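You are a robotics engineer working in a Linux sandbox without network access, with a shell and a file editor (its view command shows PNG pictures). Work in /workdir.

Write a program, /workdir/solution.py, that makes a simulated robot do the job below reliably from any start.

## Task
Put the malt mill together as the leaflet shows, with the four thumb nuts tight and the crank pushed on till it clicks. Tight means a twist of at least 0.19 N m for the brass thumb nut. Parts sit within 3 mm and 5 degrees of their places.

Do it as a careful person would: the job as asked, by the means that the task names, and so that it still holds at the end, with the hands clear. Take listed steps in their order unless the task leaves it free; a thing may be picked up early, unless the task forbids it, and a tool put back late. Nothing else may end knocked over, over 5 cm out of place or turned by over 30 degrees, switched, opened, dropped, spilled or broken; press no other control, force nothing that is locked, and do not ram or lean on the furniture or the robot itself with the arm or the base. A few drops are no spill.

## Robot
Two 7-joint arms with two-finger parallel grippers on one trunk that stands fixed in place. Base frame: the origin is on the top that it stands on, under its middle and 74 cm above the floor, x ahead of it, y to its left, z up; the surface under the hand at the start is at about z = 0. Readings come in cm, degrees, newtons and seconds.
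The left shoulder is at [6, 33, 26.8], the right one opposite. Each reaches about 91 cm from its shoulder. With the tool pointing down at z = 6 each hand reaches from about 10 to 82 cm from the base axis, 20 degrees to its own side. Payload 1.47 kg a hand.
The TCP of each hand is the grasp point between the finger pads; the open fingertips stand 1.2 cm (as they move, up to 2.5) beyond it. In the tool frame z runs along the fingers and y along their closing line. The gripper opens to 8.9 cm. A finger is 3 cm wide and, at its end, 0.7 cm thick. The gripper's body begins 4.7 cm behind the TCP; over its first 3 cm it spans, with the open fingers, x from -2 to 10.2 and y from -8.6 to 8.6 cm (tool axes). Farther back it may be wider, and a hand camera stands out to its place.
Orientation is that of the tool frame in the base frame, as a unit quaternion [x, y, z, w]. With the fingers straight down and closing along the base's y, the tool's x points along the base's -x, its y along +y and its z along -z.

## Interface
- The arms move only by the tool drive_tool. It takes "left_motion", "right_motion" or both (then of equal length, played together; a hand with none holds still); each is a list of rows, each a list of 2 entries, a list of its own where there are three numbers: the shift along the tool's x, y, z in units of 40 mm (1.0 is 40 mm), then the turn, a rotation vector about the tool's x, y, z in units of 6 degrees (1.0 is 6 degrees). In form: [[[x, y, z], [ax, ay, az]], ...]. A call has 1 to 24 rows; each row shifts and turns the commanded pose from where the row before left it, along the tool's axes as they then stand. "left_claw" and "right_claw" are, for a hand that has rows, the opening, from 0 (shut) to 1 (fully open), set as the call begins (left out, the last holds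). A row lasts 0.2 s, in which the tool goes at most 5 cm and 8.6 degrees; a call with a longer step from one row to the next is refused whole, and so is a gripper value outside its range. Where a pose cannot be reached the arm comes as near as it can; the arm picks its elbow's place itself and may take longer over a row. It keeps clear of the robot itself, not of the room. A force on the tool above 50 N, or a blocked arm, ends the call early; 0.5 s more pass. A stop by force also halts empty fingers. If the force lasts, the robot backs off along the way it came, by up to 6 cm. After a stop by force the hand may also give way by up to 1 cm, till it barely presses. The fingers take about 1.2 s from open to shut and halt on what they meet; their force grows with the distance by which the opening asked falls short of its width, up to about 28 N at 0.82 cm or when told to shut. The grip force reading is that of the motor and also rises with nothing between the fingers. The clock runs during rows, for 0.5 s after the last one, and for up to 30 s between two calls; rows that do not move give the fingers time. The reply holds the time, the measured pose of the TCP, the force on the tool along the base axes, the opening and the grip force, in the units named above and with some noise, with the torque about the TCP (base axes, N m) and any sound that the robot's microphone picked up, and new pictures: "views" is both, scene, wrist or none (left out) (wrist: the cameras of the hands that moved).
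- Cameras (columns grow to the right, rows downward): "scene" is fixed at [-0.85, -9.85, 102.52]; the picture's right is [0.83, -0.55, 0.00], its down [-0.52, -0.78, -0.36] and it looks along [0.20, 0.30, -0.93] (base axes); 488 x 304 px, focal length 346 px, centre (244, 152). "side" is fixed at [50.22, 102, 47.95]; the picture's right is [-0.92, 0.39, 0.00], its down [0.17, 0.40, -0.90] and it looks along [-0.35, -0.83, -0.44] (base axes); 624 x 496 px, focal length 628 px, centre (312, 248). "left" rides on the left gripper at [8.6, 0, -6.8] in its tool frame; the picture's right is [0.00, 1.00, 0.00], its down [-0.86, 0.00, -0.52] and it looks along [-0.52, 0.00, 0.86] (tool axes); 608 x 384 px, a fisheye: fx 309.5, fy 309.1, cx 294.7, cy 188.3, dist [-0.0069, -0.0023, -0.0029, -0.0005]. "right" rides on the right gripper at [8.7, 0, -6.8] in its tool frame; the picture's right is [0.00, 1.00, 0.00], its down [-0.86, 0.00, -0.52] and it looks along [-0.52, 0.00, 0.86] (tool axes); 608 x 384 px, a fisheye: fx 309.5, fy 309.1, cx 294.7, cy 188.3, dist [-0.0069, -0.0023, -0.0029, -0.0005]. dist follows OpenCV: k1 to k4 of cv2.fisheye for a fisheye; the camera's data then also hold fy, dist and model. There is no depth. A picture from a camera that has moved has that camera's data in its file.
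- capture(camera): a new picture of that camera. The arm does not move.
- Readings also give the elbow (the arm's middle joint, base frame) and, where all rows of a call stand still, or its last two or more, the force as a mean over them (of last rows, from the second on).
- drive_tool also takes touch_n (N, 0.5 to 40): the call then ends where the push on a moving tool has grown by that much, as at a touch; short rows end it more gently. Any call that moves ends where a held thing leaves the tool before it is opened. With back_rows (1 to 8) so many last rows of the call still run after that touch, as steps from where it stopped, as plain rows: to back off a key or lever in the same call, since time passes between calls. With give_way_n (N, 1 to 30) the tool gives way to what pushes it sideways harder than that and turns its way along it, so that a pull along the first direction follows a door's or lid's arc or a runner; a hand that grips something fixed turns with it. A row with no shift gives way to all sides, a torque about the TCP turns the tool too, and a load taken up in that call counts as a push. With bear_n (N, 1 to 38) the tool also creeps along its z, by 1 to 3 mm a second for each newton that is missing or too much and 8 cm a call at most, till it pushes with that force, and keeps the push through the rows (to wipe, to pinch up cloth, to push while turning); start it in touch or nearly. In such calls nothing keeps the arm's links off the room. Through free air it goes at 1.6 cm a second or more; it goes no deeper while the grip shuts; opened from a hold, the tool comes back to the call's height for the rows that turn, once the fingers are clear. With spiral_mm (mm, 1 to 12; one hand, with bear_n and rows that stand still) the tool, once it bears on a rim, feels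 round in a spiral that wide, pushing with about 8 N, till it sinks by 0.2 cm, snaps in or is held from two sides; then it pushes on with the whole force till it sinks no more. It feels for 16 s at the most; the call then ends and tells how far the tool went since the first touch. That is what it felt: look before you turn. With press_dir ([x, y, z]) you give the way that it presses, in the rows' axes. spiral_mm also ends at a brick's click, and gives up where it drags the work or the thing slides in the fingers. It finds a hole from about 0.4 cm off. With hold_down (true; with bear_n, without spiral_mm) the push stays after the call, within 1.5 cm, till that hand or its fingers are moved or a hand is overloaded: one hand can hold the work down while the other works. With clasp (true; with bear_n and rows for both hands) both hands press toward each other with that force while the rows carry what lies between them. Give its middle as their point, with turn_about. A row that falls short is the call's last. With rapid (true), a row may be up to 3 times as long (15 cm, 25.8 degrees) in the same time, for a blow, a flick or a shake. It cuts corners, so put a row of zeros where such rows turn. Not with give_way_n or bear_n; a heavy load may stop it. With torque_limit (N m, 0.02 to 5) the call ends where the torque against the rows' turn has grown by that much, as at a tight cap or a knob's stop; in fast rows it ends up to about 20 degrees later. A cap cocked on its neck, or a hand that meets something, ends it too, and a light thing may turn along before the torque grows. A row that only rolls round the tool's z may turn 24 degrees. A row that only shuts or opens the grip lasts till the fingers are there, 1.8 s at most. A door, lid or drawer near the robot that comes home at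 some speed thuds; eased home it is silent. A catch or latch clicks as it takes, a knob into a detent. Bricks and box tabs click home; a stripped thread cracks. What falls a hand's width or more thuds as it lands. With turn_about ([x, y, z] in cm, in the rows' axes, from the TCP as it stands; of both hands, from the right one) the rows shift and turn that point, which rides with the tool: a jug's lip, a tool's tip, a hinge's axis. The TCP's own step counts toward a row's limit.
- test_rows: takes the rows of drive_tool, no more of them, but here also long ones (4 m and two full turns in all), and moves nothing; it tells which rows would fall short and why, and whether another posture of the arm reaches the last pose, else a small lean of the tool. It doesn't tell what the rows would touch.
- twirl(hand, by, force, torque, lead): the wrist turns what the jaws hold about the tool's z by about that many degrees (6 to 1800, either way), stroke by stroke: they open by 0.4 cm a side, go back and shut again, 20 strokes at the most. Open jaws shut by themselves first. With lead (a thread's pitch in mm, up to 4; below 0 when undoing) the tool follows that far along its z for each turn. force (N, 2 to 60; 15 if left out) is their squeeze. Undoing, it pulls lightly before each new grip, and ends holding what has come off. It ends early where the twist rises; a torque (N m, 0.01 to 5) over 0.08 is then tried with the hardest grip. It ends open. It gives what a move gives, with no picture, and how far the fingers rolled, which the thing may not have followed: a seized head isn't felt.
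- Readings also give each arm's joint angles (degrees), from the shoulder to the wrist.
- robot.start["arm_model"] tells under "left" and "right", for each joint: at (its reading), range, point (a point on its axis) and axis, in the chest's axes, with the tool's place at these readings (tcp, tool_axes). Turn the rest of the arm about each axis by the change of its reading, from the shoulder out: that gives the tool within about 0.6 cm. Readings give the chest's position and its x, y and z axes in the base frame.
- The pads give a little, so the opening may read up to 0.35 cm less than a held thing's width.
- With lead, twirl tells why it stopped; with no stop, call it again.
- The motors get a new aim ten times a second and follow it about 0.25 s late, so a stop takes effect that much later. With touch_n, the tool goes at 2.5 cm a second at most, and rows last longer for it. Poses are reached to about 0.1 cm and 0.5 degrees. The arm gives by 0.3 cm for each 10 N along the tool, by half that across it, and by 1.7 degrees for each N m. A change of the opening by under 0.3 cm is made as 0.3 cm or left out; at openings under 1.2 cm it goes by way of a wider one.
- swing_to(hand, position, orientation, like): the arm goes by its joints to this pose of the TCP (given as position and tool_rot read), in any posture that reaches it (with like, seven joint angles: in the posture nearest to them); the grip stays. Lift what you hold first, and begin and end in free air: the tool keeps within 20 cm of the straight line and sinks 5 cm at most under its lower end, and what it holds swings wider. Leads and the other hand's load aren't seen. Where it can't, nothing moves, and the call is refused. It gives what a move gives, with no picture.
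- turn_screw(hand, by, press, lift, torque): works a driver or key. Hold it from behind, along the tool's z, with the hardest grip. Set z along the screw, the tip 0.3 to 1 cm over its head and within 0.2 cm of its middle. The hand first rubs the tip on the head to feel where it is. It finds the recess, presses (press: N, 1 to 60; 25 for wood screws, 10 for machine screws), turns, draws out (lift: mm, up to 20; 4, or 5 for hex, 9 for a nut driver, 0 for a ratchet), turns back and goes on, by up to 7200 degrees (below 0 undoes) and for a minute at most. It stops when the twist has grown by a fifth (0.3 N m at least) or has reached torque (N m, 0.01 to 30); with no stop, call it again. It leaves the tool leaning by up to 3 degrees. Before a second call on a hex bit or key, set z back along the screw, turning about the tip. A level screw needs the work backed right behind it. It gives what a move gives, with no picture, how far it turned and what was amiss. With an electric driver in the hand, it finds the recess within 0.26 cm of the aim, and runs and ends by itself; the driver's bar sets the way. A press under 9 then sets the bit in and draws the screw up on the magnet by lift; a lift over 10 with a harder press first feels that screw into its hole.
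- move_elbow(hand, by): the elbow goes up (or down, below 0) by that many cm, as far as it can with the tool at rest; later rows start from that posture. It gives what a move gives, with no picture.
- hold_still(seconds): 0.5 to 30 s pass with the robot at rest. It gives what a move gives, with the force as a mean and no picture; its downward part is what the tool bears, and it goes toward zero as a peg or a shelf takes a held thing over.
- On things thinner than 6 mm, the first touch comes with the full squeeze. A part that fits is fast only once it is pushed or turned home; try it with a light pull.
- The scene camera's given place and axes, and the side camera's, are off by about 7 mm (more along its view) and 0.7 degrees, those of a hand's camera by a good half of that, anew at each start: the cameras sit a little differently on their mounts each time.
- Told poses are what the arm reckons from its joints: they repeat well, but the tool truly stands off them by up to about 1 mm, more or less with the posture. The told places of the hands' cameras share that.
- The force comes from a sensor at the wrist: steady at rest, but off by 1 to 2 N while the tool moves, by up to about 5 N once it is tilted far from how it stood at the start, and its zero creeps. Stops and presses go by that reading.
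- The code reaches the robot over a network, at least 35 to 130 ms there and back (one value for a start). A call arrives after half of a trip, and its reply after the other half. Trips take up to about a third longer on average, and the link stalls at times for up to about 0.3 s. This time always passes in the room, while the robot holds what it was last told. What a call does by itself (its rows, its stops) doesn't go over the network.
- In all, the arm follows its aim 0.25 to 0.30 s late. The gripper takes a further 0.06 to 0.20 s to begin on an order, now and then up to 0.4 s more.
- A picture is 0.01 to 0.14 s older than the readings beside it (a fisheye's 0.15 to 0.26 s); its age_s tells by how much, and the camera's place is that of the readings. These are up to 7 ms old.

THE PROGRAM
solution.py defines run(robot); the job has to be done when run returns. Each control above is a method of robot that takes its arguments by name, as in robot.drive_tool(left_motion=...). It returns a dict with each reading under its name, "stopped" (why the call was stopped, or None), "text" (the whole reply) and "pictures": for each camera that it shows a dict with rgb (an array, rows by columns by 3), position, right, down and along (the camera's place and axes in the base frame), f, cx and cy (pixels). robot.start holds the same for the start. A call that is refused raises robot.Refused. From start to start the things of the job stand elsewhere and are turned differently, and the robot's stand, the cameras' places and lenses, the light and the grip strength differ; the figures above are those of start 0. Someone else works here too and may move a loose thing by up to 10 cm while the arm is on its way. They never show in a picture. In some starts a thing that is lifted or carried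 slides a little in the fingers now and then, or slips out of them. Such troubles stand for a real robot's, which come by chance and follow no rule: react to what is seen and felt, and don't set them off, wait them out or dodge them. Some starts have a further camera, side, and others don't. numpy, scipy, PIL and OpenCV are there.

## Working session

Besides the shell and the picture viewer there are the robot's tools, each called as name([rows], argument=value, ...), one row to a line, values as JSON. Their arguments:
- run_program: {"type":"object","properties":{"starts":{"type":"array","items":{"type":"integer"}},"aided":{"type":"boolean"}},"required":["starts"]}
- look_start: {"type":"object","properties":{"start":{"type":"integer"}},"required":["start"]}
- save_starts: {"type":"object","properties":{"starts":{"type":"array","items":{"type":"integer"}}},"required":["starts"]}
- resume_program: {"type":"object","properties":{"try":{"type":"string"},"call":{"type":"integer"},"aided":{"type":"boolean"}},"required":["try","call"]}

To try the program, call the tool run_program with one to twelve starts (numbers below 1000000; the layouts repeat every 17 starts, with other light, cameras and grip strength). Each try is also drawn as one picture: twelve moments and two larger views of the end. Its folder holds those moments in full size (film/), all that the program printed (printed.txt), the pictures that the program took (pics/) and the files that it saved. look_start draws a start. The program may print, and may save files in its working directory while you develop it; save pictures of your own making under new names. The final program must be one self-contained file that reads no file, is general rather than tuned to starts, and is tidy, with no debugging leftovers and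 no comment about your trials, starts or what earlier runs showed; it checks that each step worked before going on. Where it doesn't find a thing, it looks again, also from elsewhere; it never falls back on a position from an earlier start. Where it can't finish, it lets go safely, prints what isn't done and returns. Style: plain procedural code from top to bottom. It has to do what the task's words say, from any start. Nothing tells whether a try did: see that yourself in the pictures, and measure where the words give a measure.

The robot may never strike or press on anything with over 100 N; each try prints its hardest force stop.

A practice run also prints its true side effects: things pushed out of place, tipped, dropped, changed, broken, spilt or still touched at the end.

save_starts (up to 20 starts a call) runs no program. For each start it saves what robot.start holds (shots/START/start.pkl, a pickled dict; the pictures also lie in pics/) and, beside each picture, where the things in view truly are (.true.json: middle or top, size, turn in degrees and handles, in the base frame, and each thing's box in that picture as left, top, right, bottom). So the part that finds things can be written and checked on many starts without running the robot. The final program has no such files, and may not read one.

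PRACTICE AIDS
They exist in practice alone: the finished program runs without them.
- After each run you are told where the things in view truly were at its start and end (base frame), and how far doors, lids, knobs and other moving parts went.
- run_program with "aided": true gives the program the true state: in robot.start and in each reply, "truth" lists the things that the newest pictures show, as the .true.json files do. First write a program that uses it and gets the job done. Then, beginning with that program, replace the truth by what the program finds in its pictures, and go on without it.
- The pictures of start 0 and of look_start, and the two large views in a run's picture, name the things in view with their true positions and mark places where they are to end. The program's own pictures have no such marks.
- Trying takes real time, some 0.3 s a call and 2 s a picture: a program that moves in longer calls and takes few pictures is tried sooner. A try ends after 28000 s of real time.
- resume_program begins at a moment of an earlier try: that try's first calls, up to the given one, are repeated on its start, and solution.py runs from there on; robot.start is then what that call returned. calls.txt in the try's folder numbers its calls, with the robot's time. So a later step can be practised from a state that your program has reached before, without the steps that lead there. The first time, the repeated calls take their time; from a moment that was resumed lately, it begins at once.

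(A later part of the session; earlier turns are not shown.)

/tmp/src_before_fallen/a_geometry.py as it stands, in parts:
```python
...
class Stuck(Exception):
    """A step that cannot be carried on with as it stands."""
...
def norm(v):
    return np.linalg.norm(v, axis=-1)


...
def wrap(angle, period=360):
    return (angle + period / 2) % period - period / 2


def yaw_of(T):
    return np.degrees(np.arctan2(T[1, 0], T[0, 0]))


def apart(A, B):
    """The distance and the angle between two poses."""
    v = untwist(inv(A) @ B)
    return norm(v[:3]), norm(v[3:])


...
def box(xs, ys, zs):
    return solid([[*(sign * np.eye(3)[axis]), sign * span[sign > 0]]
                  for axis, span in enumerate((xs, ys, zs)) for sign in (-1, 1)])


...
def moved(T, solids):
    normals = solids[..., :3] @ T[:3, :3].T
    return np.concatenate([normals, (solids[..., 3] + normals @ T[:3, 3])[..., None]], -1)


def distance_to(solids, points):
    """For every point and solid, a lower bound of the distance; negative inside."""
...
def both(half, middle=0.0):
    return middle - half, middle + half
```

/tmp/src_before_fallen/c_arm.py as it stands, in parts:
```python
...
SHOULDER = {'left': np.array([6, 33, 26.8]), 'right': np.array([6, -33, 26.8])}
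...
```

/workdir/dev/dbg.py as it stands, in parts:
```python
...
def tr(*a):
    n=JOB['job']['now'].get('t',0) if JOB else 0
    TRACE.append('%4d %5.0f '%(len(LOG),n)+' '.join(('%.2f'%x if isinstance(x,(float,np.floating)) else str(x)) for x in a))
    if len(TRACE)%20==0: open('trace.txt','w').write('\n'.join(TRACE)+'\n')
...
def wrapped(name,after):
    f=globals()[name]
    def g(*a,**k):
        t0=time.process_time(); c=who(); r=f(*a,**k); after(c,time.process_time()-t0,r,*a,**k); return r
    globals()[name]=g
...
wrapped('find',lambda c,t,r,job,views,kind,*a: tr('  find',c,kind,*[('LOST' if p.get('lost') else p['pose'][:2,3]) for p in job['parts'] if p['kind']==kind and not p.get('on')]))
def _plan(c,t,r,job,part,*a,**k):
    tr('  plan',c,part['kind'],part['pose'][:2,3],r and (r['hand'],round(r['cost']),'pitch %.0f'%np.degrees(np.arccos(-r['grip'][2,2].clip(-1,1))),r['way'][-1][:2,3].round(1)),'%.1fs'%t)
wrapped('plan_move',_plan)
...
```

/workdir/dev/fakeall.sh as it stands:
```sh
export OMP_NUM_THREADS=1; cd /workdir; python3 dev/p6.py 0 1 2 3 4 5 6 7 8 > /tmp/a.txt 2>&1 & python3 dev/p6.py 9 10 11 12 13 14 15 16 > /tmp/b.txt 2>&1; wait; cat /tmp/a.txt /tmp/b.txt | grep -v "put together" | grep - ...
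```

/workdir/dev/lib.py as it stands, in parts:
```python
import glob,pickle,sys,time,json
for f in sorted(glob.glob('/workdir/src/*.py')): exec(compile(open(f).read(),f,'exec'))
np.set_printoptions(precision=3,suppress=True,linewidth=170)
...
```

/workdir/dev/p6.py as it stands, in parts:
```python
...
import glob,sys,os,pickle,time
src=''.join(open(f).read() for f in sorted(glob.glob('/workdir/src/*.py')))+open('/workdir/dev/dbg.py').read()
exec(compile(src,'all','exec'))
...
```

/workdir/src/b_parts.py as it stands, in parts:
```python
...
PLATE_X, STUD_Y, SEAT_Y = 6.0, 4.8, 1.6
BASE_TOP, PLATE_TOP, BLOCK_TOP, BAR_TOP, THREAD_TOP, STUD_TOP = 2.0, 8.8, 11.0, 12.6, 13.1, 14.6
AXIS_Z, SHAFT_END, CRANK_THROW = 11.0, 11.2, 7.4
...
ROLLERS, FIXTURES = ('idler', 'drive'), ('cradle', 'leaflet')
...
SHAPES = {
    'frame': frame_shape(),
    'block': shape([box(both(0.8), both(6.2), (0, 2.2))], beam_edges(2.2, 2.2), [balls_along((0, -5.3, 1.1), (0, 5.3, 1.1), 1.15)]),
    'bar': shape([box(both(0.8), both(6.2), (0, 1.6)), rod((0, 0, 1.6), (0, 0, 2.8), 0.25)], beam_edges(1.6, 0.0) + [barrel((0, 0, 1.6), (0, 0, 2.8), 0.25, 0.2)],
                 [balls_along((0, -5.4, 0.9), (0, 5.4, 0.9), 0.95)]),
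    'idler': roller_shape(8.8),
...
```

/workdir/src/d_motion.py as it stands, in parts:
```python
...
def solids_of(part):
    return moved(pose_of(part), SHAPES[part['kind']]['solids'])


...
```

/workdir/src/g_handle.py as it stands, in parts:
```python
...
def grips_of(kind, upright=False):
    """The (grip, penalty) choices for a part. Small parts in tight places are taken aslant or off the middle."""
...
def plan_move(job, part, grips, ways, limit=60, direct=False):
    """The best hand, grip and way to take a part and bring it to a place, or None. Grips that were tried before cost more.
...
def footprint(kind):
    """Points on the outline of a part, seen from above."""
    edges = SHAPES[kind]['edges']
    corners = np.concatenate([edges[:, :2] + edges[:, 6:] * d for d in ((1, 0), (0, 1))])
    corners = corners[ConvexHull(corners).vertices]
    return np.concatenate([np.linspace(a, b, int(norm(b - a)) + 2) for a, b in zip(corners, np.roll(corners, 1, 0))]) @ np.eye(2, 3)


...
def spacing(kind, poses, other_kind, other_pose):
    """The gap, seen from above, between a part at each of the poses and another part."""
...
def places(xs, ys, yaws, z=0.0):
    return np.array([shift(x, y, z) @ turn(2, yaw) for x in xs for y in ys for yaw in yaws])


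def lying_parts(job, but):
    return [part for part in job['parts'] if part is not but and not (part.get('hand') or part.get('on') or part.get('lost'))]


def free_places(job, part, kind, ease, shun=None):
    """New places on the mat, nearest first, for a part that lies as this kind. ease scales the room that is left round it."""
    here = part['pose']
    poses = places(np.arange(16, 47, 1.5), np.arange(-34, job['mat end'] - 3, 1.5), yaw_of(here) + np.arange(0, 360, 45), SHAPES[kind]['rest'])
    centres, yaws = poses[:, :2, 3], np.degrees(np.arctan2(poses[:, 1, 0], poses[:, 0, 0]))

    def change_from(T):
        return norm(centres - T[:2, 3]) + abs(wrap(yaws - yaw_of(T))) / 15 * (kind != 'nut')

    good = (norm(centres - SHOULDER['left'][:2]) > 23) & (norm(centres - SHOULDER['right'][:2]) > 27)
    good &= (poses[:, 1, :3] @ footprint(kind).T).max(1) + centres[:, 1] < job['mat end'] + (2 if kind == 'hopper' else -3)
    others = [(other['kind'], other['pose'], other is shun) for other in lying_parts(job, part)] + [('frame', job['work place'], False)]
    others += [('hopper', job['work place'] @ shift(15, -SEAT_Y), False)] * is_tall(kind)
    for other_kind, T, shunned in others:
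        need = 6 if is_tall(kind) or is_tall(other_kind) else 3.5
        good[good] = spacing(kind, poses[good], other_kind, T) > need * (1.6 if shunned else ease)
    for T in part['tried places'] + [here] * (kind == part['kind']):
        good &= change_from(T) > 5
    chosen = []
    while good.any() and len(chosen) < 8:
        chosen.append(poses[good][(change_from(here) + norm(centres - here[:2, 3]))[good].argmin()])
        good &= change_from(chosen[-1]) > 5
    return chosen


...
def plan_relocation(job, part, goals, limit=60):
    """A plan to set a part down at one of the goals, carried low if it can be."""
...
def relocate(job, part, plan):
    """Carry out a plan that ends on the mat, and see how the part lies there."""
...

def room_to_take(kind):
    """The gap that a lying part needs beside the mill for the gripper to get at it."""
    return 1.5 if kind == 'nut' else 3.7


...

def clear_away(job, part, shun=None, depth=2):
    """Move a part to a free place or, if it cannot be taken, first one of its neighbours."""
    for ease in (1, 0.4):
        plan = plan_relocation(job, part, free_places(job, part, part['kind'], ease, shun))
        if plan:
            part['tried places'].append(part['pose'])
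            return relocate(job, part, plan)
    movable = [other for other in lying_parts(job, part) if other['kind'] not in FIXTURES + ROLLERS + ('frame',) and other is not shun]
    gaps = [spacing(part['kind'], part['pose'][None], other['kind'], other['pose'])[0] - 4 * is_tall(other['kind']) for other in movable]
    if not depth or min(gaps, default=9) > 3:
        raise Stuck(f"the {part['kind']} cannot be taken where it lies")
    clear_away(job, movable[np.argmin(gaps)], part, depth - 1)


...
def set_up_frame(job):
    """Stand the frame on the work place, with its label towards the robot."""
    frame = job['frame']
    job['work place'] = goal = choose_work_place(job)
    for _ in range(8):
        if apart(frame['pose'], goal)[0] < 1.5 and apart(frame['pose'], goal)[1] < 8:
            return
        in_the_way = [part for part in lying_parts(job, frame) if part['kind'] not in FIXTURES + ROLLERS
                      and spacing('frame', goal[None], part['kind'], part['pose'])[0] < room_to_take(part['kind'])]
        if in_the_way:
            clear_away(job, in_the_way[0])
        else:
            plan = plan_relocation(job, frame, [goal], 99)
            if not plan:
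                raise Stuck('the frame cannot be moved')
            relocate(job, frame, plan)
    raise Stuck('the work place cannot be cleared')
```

```bash
cd /workdir && cat > dev/ed.py <<'E'
def sub(path, old, new, count=1):
    s=open(path).read(); assert old in s, (path, old); open(path,'w').write(s.replace(old,new,count))
def cut(path, a, b, new):
    s=open(path).read(); i=s.index(a); j=s.index(b,i) if b else len(s); open(path,'w').write(s[:i]+new+s[j:])
A,B,C,D,S,F,G,H=['/workdir/src/'+n+'.py' for n in 'a_geometry b_parts c_arm d_motion e_sight f_find g_handle h_build'.split()]
E
python3 - <<'E'
exec(open('/workdir/dev/ed.py').read())
sub(G,"need * (1.6 if shunned else ease)","need * (ease + 0.6 * shunned)")
sub(G,"    good &= (poses[:, 1, :3] @ footprint(kind).T)","    good &= np.any([(norm(centres - shoulder[:2]) < 64) & (norm(here[:3, 3] - shoulder) < 82) for shoulder in SHOULDER.values()], 0)\n    good &= (poses[:, 1, :3] @ footprint(kind).T)")
cut(G,"def room_to_take(kind):","def clear_away(",'''def can_take(job, part):
    return bool(plan_move(job, part, grips_of(part['kind']), lambda lying, _: [[lying]], 45, direct=True))


def hemmed_in(job, T):
    """The loose parts that the mill would stand on, or that could not be taken beside it, if it were built at T."""
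    mill = np.concatenate([SHAPES['frame']['solids'], [box(both(7.3), both(6.2), (PLATE_TOP, STUD_TOP)), box((-9, SHAFT_END), both(2.1), both(0.5, AXIS_Z))]])
    later = dict(job, room=np.concatenate([job['room'], moved(T, mill)]), parts=[part for part in job['parts'] if part['kind'] in FIXTURES])
    gaps = [(part, spacing('frame', T[None], part['kind'], part['pose'])[0]) for part in lying_parts(job, job['frame'])
            if part['kind'] not in FIXTURES + ROLLERS]
    return [part for part, gap in gaps if gap < 1.2 or (gap < 9 and not can_take(later, part))]


def choose_work_place(job):
    """Where the mill is easy to build: in reach of both arms, with room for the tools and the fewest parts in the way."""
    frame, column = job['frame'], SHOULDER['left'][:2]
    poses = np.concatenate([places(np.arange(24, 36), np.arange(8, 27), range(-90, -41, 6)), [frame['pose']]])
    yaws = np.degrees(np.arctan2(poses[:, 1, 0], poses[:, 0, 0]))
    off = np.c_[poses[:, :2, 3] - (29, 15), wrap(yaws + 60) / 5]
    cost = norm(off) + 5 * np.maximum(abs(off) - (6, 12, 7), 0).sum(1)
    cost[-1] -= 10
    for x, y, room in [(x, y, 20.5) for x in both(PLATE_X) for y in both(STUD_Y)] + [(0, -23, 16)]:
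        cost += 12 * np.maximum(room - norm((poses @ (x, y, 0, 1))[:, :2] - column), 0)
    for part in lying_parts(job, frame):
        gap = spacing('frame', poses, part['kind'], part['pose'])
        if part['kind'] == 'leaflet':
            cost += 20 * np.maximum(8 - distance_to(solids_of(part), (poses @ (22, 6, 16, 1))[:, :3])[:, 0], 0)
        cost += 30 * np.maximum(2.5 - gap, 0) if part['kind'] in FIXTURES + ROLLERS else 6 * (gap < 1.2) + np.clip(4.5 - gap, 0, 3)
    stuck = [part for part in lying_parts(job, frame) if part['kind'] not in FIXTURES and not can_take(job, part)]
    rated = []
    while len(rated) < 30 and cost.min() < min(rated, default=[np.inf])[0]:
        k = cost.argmin()
        rated.append((cost[k] + sum(8 + 50 * any(part is other for other in stuck) for part in hemmed_in(job, poses[k])), k))
        cost[norm(off - off[k]) < 1.6] = np.inf
    return poses[min(rated)[1]]


''')
cut(G,"        if apart(frame['pose'], goal)[0] < 1.5 and apart(frame['pose'], goal)[1] < 8:\n            return\n        in_the_way","    raise Stuck('the work place",'''        in_the_way = hemmed_in(job, goal)
        if in_the_way:
            clear_away(job, in_the_way[0])
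        elif (np.array(apart(frame['pose'], goal)) < (1, 4)).all():
            return
        else:
            plan = plan_relocation(job, frame, [goal], 99)
            if not plan:
                raise Stuck('the frame cannot be moved')
            relocate(job, frame, plan)
''')
sub(G,"    job['work place'] = goal = choose_work_place(job)\n","    goal = job['work place'] = choose_work_place(job)\n")
sub('dev/dbg.py',"def _plan(c,t,r,job,part,*a,**k):\n    tr(","wrapped('choose_work_place',lambda c,t,r,job: tr('  work place',r[:2,3],'%.0f'%yaw_of(r),'%.1fs'%t))\ndef _plan(c,t,r,job,part,*a,**k):\n    if c!='can_take': tr(")
E
time bash dev/fakeall.sh; grep -h "work place" fake/{?,1?}/trace.txt | cut -c12- | tr '\n' ';'
```

```text
      1 layout 0 sim 578 real 29 takes 14 fake 0 frame [29. 15.] -60
      1 layout 1 sim 594 real 30 takes 15 fake 0 frame [30. 19.] -84
      1 layout 2 sim 623 real 57 takes 16 fake 1 frame [28. 19.] -42
      1 layout 3 sim 609 real 93 takes 15 fake 0 frame [27. 15.] -60
      1 layout 4 sim 568 real 34 takes 14 fake 0 frame [29. 15.] -60
      1 layout 5 sim 633 real 50 takes 16 fake 0 frame [28. 16.] -60
      1 layout 6 sim 599 real 87 takes 15 fake 0 frame [28. 14.] -60
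      1 layout 7 sim 598 real 44 takes 15 fake 0 frame [34. 23.] -66
      1 layout 8 sim 635 real 34 takes 17 fake 6 frame [32. 21.] -78
      1 layout 9 sim 557 real 27 takes 13 fake 0 frame [29. 15.] -60
      1 layout 10 sim 566 real 43 takes 14 fake 0 frame [28. 13.] -66
      1 layout 11 sim 645 real 64 takes 16 fake 0 frame [28. 17.] -48
      1 layout 12 sim 570 real 25 takes 14 fake 0 frame [29. 16.] -60
      1 layout 13 sim 565 real 29 takes 14 fake 0 frame [32. 14.] -72
      1 layout 14 sim 560 real 29 takes 14 fake 0 frame [31. 19.] -78
      1 layout 15 sim 704 real 44 takes 18 fake 0 frame [27. 14.] -78
      1 layout 16 sim 594 real 32 takes 15 fake 0 frame [32. 22.] -78
  work place [29. 15.] -60 9.3s;  work place [30. 19.] -84 8.0s;  work place [28. 19.] -42 16.7s;  work place [27. 15.] -60 53.7s;  work place [29. 15.] -60 7.5s;  work place [28. 16.] -60 26.0s;  work place [28. 14.] -60 54.9s;  work place [34. 23.] -66 18.7s;  work place [32. 21.] -78 9.0s;  work place [29. 15.] -60 9.0s;  work place [28. 13.] -66 11.9s;  work place [28. 17.] -48 31.4s;  work place [29. 16.] -60 8.3s;  work place [32. 14.] -72 9.6s;  work place [31. 19.] -78 7.5s;  work place [27. 14.] -78 7.4s;  work place [32. 22.] -78 9.6s;
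real	7m38.932s
user	10m54.561s
sys	0m14.874s
```

```bash
cd /workdir; ls; ls dev src; wc -l src/*.py
```

```text
dev
fake
pics
runs
shots
solution.py
src
start0
v
dev:
__pycache__
ba.py
ba007.pkl
ba2.py
base0.py
cam.py
carve.py
d1.py
d2.py
dbg.py
dbg_old.py
ed.py
f1.py
f2.py
fake.py
fakeall.sh
job007.pkl
job_s1.pkl
job_s10.pkl
job_s11.pkl
job_s12.pkl
job_s13.pkl
job_s14.pkl
job_s15.pkl
job_s16.pkl
job_s17.pkl
job_s2.pkl
job_s3.pkl
job_s4.pkl
job_s5.pkl
job_s6.pkl
job_s7.pkl
job_s8.pkl
job_s9.pkl
k0.py
kin.py
l1.py
l2.py
lay.py
lay2.py
lib.py
m1.py
m2.py
meas.py
mk.sh
mont.py
n1.py
n2.py
n3.py
p1.py
p2.py
p3.py
p4.py
p5.py
p6.py
q1.py
q2.py
q3.py
q4.py
q5.py
q6.py
q7.py
q8.py
q9.py
s1.py
s2.py
t1.py
t2.py
t3.py
t4.py
t5.py
t6.py
t7.py
t8.py
t9.py
tbl.py
tr.sh
truth.pkl
up.py
x1.py
x2.py
x3.py
x4.py
x5.py
x6.py
x7.py
x8.py

src:
a_geometry.py
b_parts.py
c_arm.py
d_motion.py
e_sight.py
f_find.py
g_handle.py
h_build.py
  190 src/a_geometry.py
  131 src/b_parts.py
  124 src/c_arm.py
  235 src/d_motion.py
  195 src/e_sight.py
  322 src/f_find.py
  364 src/g_handle.py
  236 src/h_build.py
 1797 total
```

```bash
cd /workdir; cat src/a_geometry.py src/b_parts.py
```

```text
"""Assemble the malt mill. Lengths are in cm, angles in degrees, poses are 4 x 4 matrices."""
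import itertools

import cv2
import numpy as np
from scipy.spatial import ConvexHull
from scipy.spatial.transform import Rotation

HANDS = ('left', 'right')
OTHER = {'left': 'right', 'right': 'left'}


class Stuck(Exception):
    """A step that cannot be carried on with as it stands."""


# ---------------------------------------------------------------- poses

def rot(axis, angle):
    """Rotation matrices about the x, y or z axis (0, 1, 2), for one angle or an array of them."""
    angle = np.radians(np.asarray(angle, float))
    j, k = (axis + 1) % 3, (axis + 2) % 3
    R = np.zeros(angle.shape + (3, 3))
    R[..., axis, axis] = 1
    R[..., j, j] = R[..., k, k] = np.cos(angle)
    R[..., k, j] = np.sin(angle)
    R[..., j, k] = -R[..., k, j]
    return R


def pose(position=(0, 0, 0), R=np.eye(3)):
    T = np.eye(4)
    T[:3, :3], T[:3, 3] = R, position
    return T


def shift(x=0.0, y=0.0, z=0.0):
    return pose((x, y, z))


def turn(axis, angle):
    return pose(R=rot(axis, angle))


def twist(v):
    """The pose that shifts by v[:3] and turns by the rotation vector v[3:]."""
    return pose(v[:3], Rotation.from_rotvec(v[3:], degrees=True).as_matrix())


def untwist(T):
    return np.r_[T[:3, 3], Rotation.from_matrix(T[:3, :3]).as_rotvec(degrees=True)]


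def inv(T):
    return pose(-T[:3, :3].T @ T[:3, 3], T[:3, :3].T)


def carry(T, points):
    return np.asarray(points, float) @ T[:3, :3].T + T[:3, 3]


def norm(v):
    return np.linalg.norm(v, axis=-1)


def unit(v):
    return v / (norm(v)[..., None] + 1e-12)


def wrap(angle, period=360):
    return (angle + period / 2) % period - period / 2


def yaw_of(T):
    return np.degrees(np.arctan2(T[1, 0], T[0, 0]))


def apart(A, B):
    """The distance and the angle between two poses."""
    v = untwist(inv(A) @ B)
    return norm(v[:3]), norm(v[3:])


def between(A, B, share):
    return A @ twist(untwist(inv(A) @ B) * share)


DOWN = turn(1, 180)


# ---------------------------------------------------------------- convex solids and their edges
# A solid is ten planes (outward normal, offset); an edge sample is a point, a direction and a
# radius, which is not zero where the edge is the outline of a round rod.

def solid(planes):
    planes = np.array(planes, float)
    planes /= norm(planes[:, :3])[:, None]
    return np.concatenate([planes, planes])[:10]


def box(xs, ys, zs):
    return solid([[*(sign * np.eye(3)[axis]), sign * span[sign > 0]]
                  for axis, span in enumerate((xs, ys, zs)) for sign in (-1, 1)])


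def hull(points):
    faces = np.unique(ConvexHull(points).equations.round(4) + 0.0, axis=0) * (1, 1, 1, -1)
    return solid([*faces, *box(*zip(np.min(points, 0), np.max(points, 0)))])


def cross_axes(direction):
    u = unit(np.cross(direction, np.eye(3)[np.argmin(abs(direction))]))
    return u, np.cross(direction, u)


def rod(a, b, radius):
    a, b = np.array(a, float), np.array(b, float)
    along = unit(b - a)
    u, v = cross_axes(along)
    sides = [u * np.cos(t) + v * np.sin(t) for t in np.arange(8) * np.pi / 4]
    return solid([[*-along, -along @ a], [*along, along @ b]] + [[*n, n @ a + 0.96 * radius] for n in sides])


def moved(T, solids):
    normals = solids[..., :3] @ T[:3, :3].T
    return np.concatenate([normals, (solids[..., 3] + normals @ T[:3, 3])[..., None]], -1)


def distance_to(solids, points):
    """For every point and solid, a lower bound of the distance; negative inside."""
    flat = np.asarray(points, np.float32).reshape(-1, 3)
    planes = solids.astype(np.float32)
    result = flat @ planes[:, 0, :3].T - planes[:, 0, 3]
    for k in range(1, 10):
        np.maximum(result, flat @ planes[:, k, :3].T - planes[:, k, 3], out=result)
    return result.reshape(np.shape(points)[:-1] + (len(solids),))


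def hidden(solids, eye, points, slack=0.06):
    """Which points have a solid between them and the eye."""
    rays = (points - eye).astype(np.float32)
    enter, leave = np.zeros((len(rays), len(solids)), np.float32), np.ones((len(rays), len(solids)), np.float32)
    for planes in solids.astype(np.float32).transpose(1, 0, 2):
        rate = rays @ planes[:, :3].T + 1e-12
        share = (planes[:, 3] - slack - planes[:, :3] @ eye.astype(np.float32)) / rate
        np.maximum(enter, share, out=enter, where=rate < 0)
        np.minimum(leave, share, out=leave, where=rate > 0)
    return (enter < leave).any(1)


def line(a, b, radius=0.0, step=0.3):
    a, b = np.array(a, float), np.array(b, float)
    count = max(1, int(norm(b - a) / step))
    points = a + np.outer((np.arange(count) + 0.5) / count, b - a)
    return np.c_[points, np.tile([*unit(b - a), radius], (count, 1))]


def barrel(a, b, radius, step=0.3):
    return np.concatenate([line(a, b, radius, step), line(a, b, -radius, step)])


def ring(centre, axis, radius, count=16):
    u, v = cross_axes(np.eye(3)[axis])
    t = (np.arange(count)[:, None] + 0.5) * 2 * np.pi / count
    return np.c_[centre + radius * (u * np.cos(t) + v * np.sin(t)), v * np.cos(t) - u * np.sin(t), np.zeros(count)]


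def rectangle(xs, ys, z, step=0.3):
    corners = [(xs[0], ys[0], z), (xs[1], ys[0], z), (xs[1], ys[1], z), (xs[0], ys[1], z)]
    return np.concatenate([line(corners[k - 1], corners[k], step=step) for k in range(4)])


def box_edges(xs, ys, zs, step=0.3):
    return np.concatenate([rectangle(xs, ys, z, step) for z in zs]
                          + [line((x, y, zs[0]), (x, y, zs[1]), step=step) for x in xs for y in ys])


def moved_edges(T, edges):
    return np.c_[carry(T, edges[:, :3]), edges[:, 3:6] @ T[:3, :3].T, edges[:, 6]]


def balls_along(a, b, radius):
    count = int(norm(np.subtract(b, a)) / radius) + 2
    return np.c_[np.linspace(a, b, count), np.full(count, radius)]


def both(half, middle=0.0):
    return middle - half, middle + half


# ---------------------------------------------------------------- the parts
# Each part is described in its own frame: z is up when it lies on the mat as delivered. The mill's
# x runs along the rollers towards the crank and its label faces -y.

PLATE_X, STUD_Y, SEAT_Y = 6.0, 4.8, 1.6
BASE_TOP, PLATE_TOP, BLOCK_TOP, BAR_TOP, THREAD_TOP, STUD_TOP = 2.0, 8.8, 11.0, 12.6, 13.1, 14.6
AXIS_Z, SHAFT_END, CRANK_THROW = 11.0, 11.2, 7.4
SIDES = (-1, 1)
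ROLLERS, FIXTURES = ('idler', 'drive'), ('cradle', 'leaflet')


def shape(solids, edges, balls, rest=0.0):
    """Solids for sight lines and clearance, visible edges, covering balls, and the origin's height on the mat."""
    return {'solids': np.array(solids), 'edges': np.concatenate(edges), 'balls': np.concatenate(balls), 'rest': rest}


def frame_shape():
    slabs = [(both(8.5), both(7.5), (0, BASE_TOP))] + [(both(0.8, s * PLATE_X), both(6.2), (BASE_TOP, PLATE_TOP)) for s in SIDES]
    rods = ([((sx * PLATE_X, sy * STUD_Y, PLATE_TOP), (sx * PLATE_X, sy * STUD_Y, STUD_TOP), 0.3) for sx in SIDES for sy in SIDES]
            + [((-5.2, s * 5.4, 7.1), (5.2, s * 5.4, 7.1), 0.4) for s in SIDES])
    return shape([box(*slab) for slab in slabs] + [rod(*r) for r in rods],
                 [rectangle(xs, ys, zs[1]) for xs, ys, zs in slabs]
                 + [line((x, y, zs[0]), (x, y, zs[1])) for xs, ys, zs in slabs[1:] for x in xs for y in ys],
                 [balls_along((-7.6, y, 1), (7.6, y, 1), 1.05) for y in (-6.6, -2.2, 2.2, 6.6)]
                 + [balls_along((s * 7.6, -6.6, 1), (s * 7.6, 6.6, 1), 1.05) for s in SIDES]
                 + [balls_along((s * PLATE_X, -5, z), (s * PLATE_X, 5, z), 1.6) for s in SIDES for z in (5, 8, 13)])


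def beam_edges(height, notched):
    """The edges of a bearing block or bar; its two seats are cut into the face at the height given."""
    spans = [(-6.2, -SEAT_Y - 0.53), (0.53 - SEAT_Y, SEAT_Y - 0.53), (SEAT_Y + 0.53, 6.2)]
    arcs = np.concatenate([ring((sx * 0.8, sy * SEAT_Y, notched), 0, 0.53, 14) for sx in SIDES for sy in SIDES])
    return ([rectangle(both(0.8), span, notched, 0.25) for span in spans] + [rectangle(both(0.8), both(6.2), height - notched, 0.25)]
            + [line((sx * 0.8, sy * 6.2, 0), (sx * 0.8, sy * 6.2, height), step=0.25) for sx in SIDES for sy in SIDES]
            + [ring((0, s * STUD_Y, z), 2, 0.36, 12) for s in SIDES for z in (0, height)] + [arcs[abs(arcs[:, 2] - height / 2) < height / 2]])


def roller_shape(end):
    return shape([rod((-5, 0, 0), (5, 0, 0), 1.5), rod((-8.8, 0, 0), (end, 0, 0), 0.5)],
                 [barrel((-5, 0, 0), (5, 0, 0), 1.5), barrel((-8.7, 0, 0), (-5, 0, 0), 0.5), barrel((5, 0, 0), (end - 0.1, 0, 0), 0.5)]
                 + [ring((5 * s, 0, 0), 0, 1.5, 24) for s in SIDES] + [ring((x, 0, 0), 0, 0.45, 10) for x in (-8.8, end)],
                 [balls_along((-8.4, 0, 0), (end - 0.4, 0, 0), 0.55), balls_along((-3.8, 0, 0), (3.8, 0, 0), 1.55)], rest=1.5)


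def cradle_shape():
    rails = [(both(0.5, s * 5.9), span, (0.4, 2.3)) for s in SIDES for span in ((-6, -4.1), (-2.9, 2.9), (4.1, 6))]
    return shape([box(both(6.4), both(6), (0, 0.4))] + [box(*rail) for rail in rails],
                 [rectangle(both(6.4), both(6), 0.4)] + [rectangle(xs, ys, 2.3) for xs, ys, _ in rails], [np.zeros((0, 4))])


def hopper_shape():
    levels = [(5.0, 2.6, 0.0), (5.0, 2.6, 2.6), (8.5, 6.4, 8.4), (8.5, 6.4, 10.0)]
    corners = [(-1, -1), (1, -1), (1, 1), (-1, 1)]
    walls = [hull([(sx * (x - inset), sy * (y - inset), z) for x, y, z in levels[k:k + 2] for sx, sy in (corners[c - 1], corners[c])
                   for inset in (0, 0.2)]) for k in range(3) for c in range(4)]
    creases = [line(*[(sx * x, sy * y, z) for x, y, z in levels[k:k + 2]], step=0.4) for k in range(3) for sx, sy in corners]
    outlines = [rectangle(both(x), both(y), z, 0.4) for x, y, z in levels + [(4.85, 2.45, 2.6), (8.35, 6.25, 8.4), (8.33, 6.24, 10.0)]]
    tabs = [(both(1, s * PLATE_X), both(2.6)) for s in SIDES]
    return shape(walls + [box(*tab, (0, 0.25)) for tab in tabs],
                 creases + outlines + [rectangle(*tab, 0.25) for tab in tabs] + [ring((s * PLATE_X, 0, 0.25), 2, 0.4, 12) for s in SIDES],
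                 [balls_along((-6, y, 1), (6, y, 1), 1.05) for y in (-1.6, 0, 1.6)]
                 + [balls_along(*[(sx * x, sy * y, z) for sx, sy in (corners[c - 1], corners[c])], 1.3)
                    for x, y, z in ((4.8, 2.5, 4), (6.1, 3.9, 6.2), (7.4, 5.3, 8.8)) for c in range(4)])


def crank_shape():
    """The origin is the mouth of the bore; x runs out along the handle and y along the arm."""
    hub, grip, arm = ((0, 0, 0), (2.4, 0, 0), 1.2), ((3.2, CRANK_THROW, 0), (8.6, CRANK_THROW, 0), 1.2), ((1.6, 2.3), (0.7, 8.45), both(0.9))
    return shape([rod(*hub), rod((2.3, CRANK_THROW, 0), (9.2, CRANK_THROW, 0), 1.2), box(*arm)],
                 [barrel(*hub, step=0.2), barrel(*grip), box_edges(*arm), ring((0, 0, 0), 0, 1.2, 28), ring((2.4, 0, 0), 0, 1.2, 28),
                  ring((9.2, CRANK_THROW, 0), 0, 0.92, 20)],
                 [[(1.2, 0, 0, 1.4)], balls_along((2, 1, 0), (2, 7.6, 0), 0.95), balls_along((3.3, CRANK_THROW, 0), (8.2, CRANK_THROW, 0), 1.25)],
                 rest=1.2)


def leaflet_shape():
    """The origin is the middle of the sheet's lower edge; it leans back along x."""
    sheet = [(0, -21, 0), (0, 21, 0), (13.2, 21, 26.5), (13.2, -21, 26.5)]
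    return shape([hull(sheet + [(19.3, -21, 0), (19.3, 21, 0)])], [line(sheet[k - 1], sheet[k], step=0.7) for k in range(4)], [np.zeros((0, 4))])


SHAPES = {
    'frame': frame_shape(),
    'block': shape([box(both(0.8), both(6.2), (0, 2.2))], beam_edges(2.2, 2.2), [balls_along((0, -5.3, 1.1), (0, 5.3, 1.1), 1.15)]),
    'bar': shape([box(both(0.8), both(6.2), (0, 1.6)), rod((0, 0, 1.6), (0, 0, 2.8), 0.25)], beam_edges(1.6, 0.0) + [barrel((0, 0, 1.6), (0, 0, 2.8), 0.25, 0.2)],
                 [balls_along((0, -5.4, 0.9), (0, 5.4, 0.9), 0.95)]),
    'idler': roller_shape(8.8),
    'drive': roller_shape(SHAFT_END),
    'nut': shape([rod((0, 0, 0.55), (0, 0, 1.7), 1.3), rod((0, 0, 0), (0, 0, 0.55), 0.8)],
                 [ring((0, 0, 1.7), 2, 1.222, 32), ring((0, 0, 1.7), 2, 0.31, 12), ring((0, 0, 0.6), 2, 1.265, 24),
                  barrel((0, 0, 0.65), (0, 0, 1.6), 1.28, 0.2), ring((0, 0, 0), 2, 0.77, 20), ring((0, 0, 0), 2, 0.35, 12),
                  barrel((0, 0, 0.05), (0, 0, 0.46), 0.8, 0.2)], [[(0, 0, 1.2, 1.25)]]),
    'hopper': hopper_shape(),
    'crank': crank_shape(),
    'cradle': cradle_shape(),
    'leaflet': leaflet_shape(),
}

# The other ways in which a part can come to rest: its name, the turn that lays it so, the spot and the
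# width at which it is then gripped (always across y), and how it is to be laid next to get it upright.
FALLEN = {
    'tipped nut': ('nut', turn(1, 50), (0, 0, 1.1), 2.6, 'nut'),
    'nut on its rim': ('nut', turn(1, 90), (0, 0, 1.1), 2.6, 'nut'),
    'overturned nut': ('nut', turn(1, 180), (0, 0, 1.1), 2.6, 'nut on its rim'),
    'block on end': ('block', turn(2, 90) @ turn(0, 90), (0, 3.2, 1.1), 1.6, 'block'),
    'block on its side': ('block', turn(2, 90) @ turn(1, 90), (0, 3.2, 1.1), 2.2, 'block on end'),
    'overturned block': ('block', turn(2, 90) @ turn(1, 180), (0, 3.2, 1.1), 1.6, 'block on end'),
    'bar on end': ('bar', turn(2, 90) @ turn(0, 90), (0, 3.2, 0.8), 1.6, 'bar'),
    'bar on its side': ('bar', turn(2, 90) @ turn(1, 90), (0, 3.6, 0.8), 1.6, 'bar on end'),
    'hopper on its side': ('hopper', turn(2, 90) @ turn(0, 65.7), (8.4, 0, 9.3), 0.3, 'hopper'),
    'hopper on end': ('hopper', turn(1, 80), (0, 6.3, 9.3), 0.3, 'hopper'),
    'overturned hopper': ('hopper', turn(1, 180), (0, 0, 1.0), 5.2, 'hopper on end'),
    'overturned crank': ('crank', turn(0, 180), None, 2.4, None),
}


def tilted(own, tilt):
    edges = moved_edges(tilt, own['edges'])
    lowest = (edges[:, 2] - abs(edges[:, 6]) * norm(edges[:, 3:5])).min()
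    return shape(moved(tilt, own['solids']), [edges], [np.c_[carry(tilt, own['balls'][:, :3]), own['balls'][:, 3]]], -lowest)


SHAPES.update({kind: tilted(SHAPES[name], tilt) for kind, (name, tilt, *_) in FALLEN.items()})

# The walls, the shelf, the camera mast and the feet of the two arms.
ROOM = np.array([box((-99, 99), (-99, -52), (0, 200)), box((64, 99), (-99, 199), (0, 200)), box((-99, -9), (-99, -5), (0, 200)),
                 rod((0, 0, 0), (0, 0, 4.3), 4.8), rod((0, 0, 4), (0, 0, 8.5), 3.9), box((-11, 6.2), both(2.6), (8, 10.8)),
                 rod((0, 0, 10), (-27, -2, 108), 1.9)]
                + [rod((6, y, 0), (6, y, 1.1), 6.5) for y in (-33, 33)] + [box((-4.5, 2), both(2.5, y), (0, 6)) for y in (-33, 33)])
```

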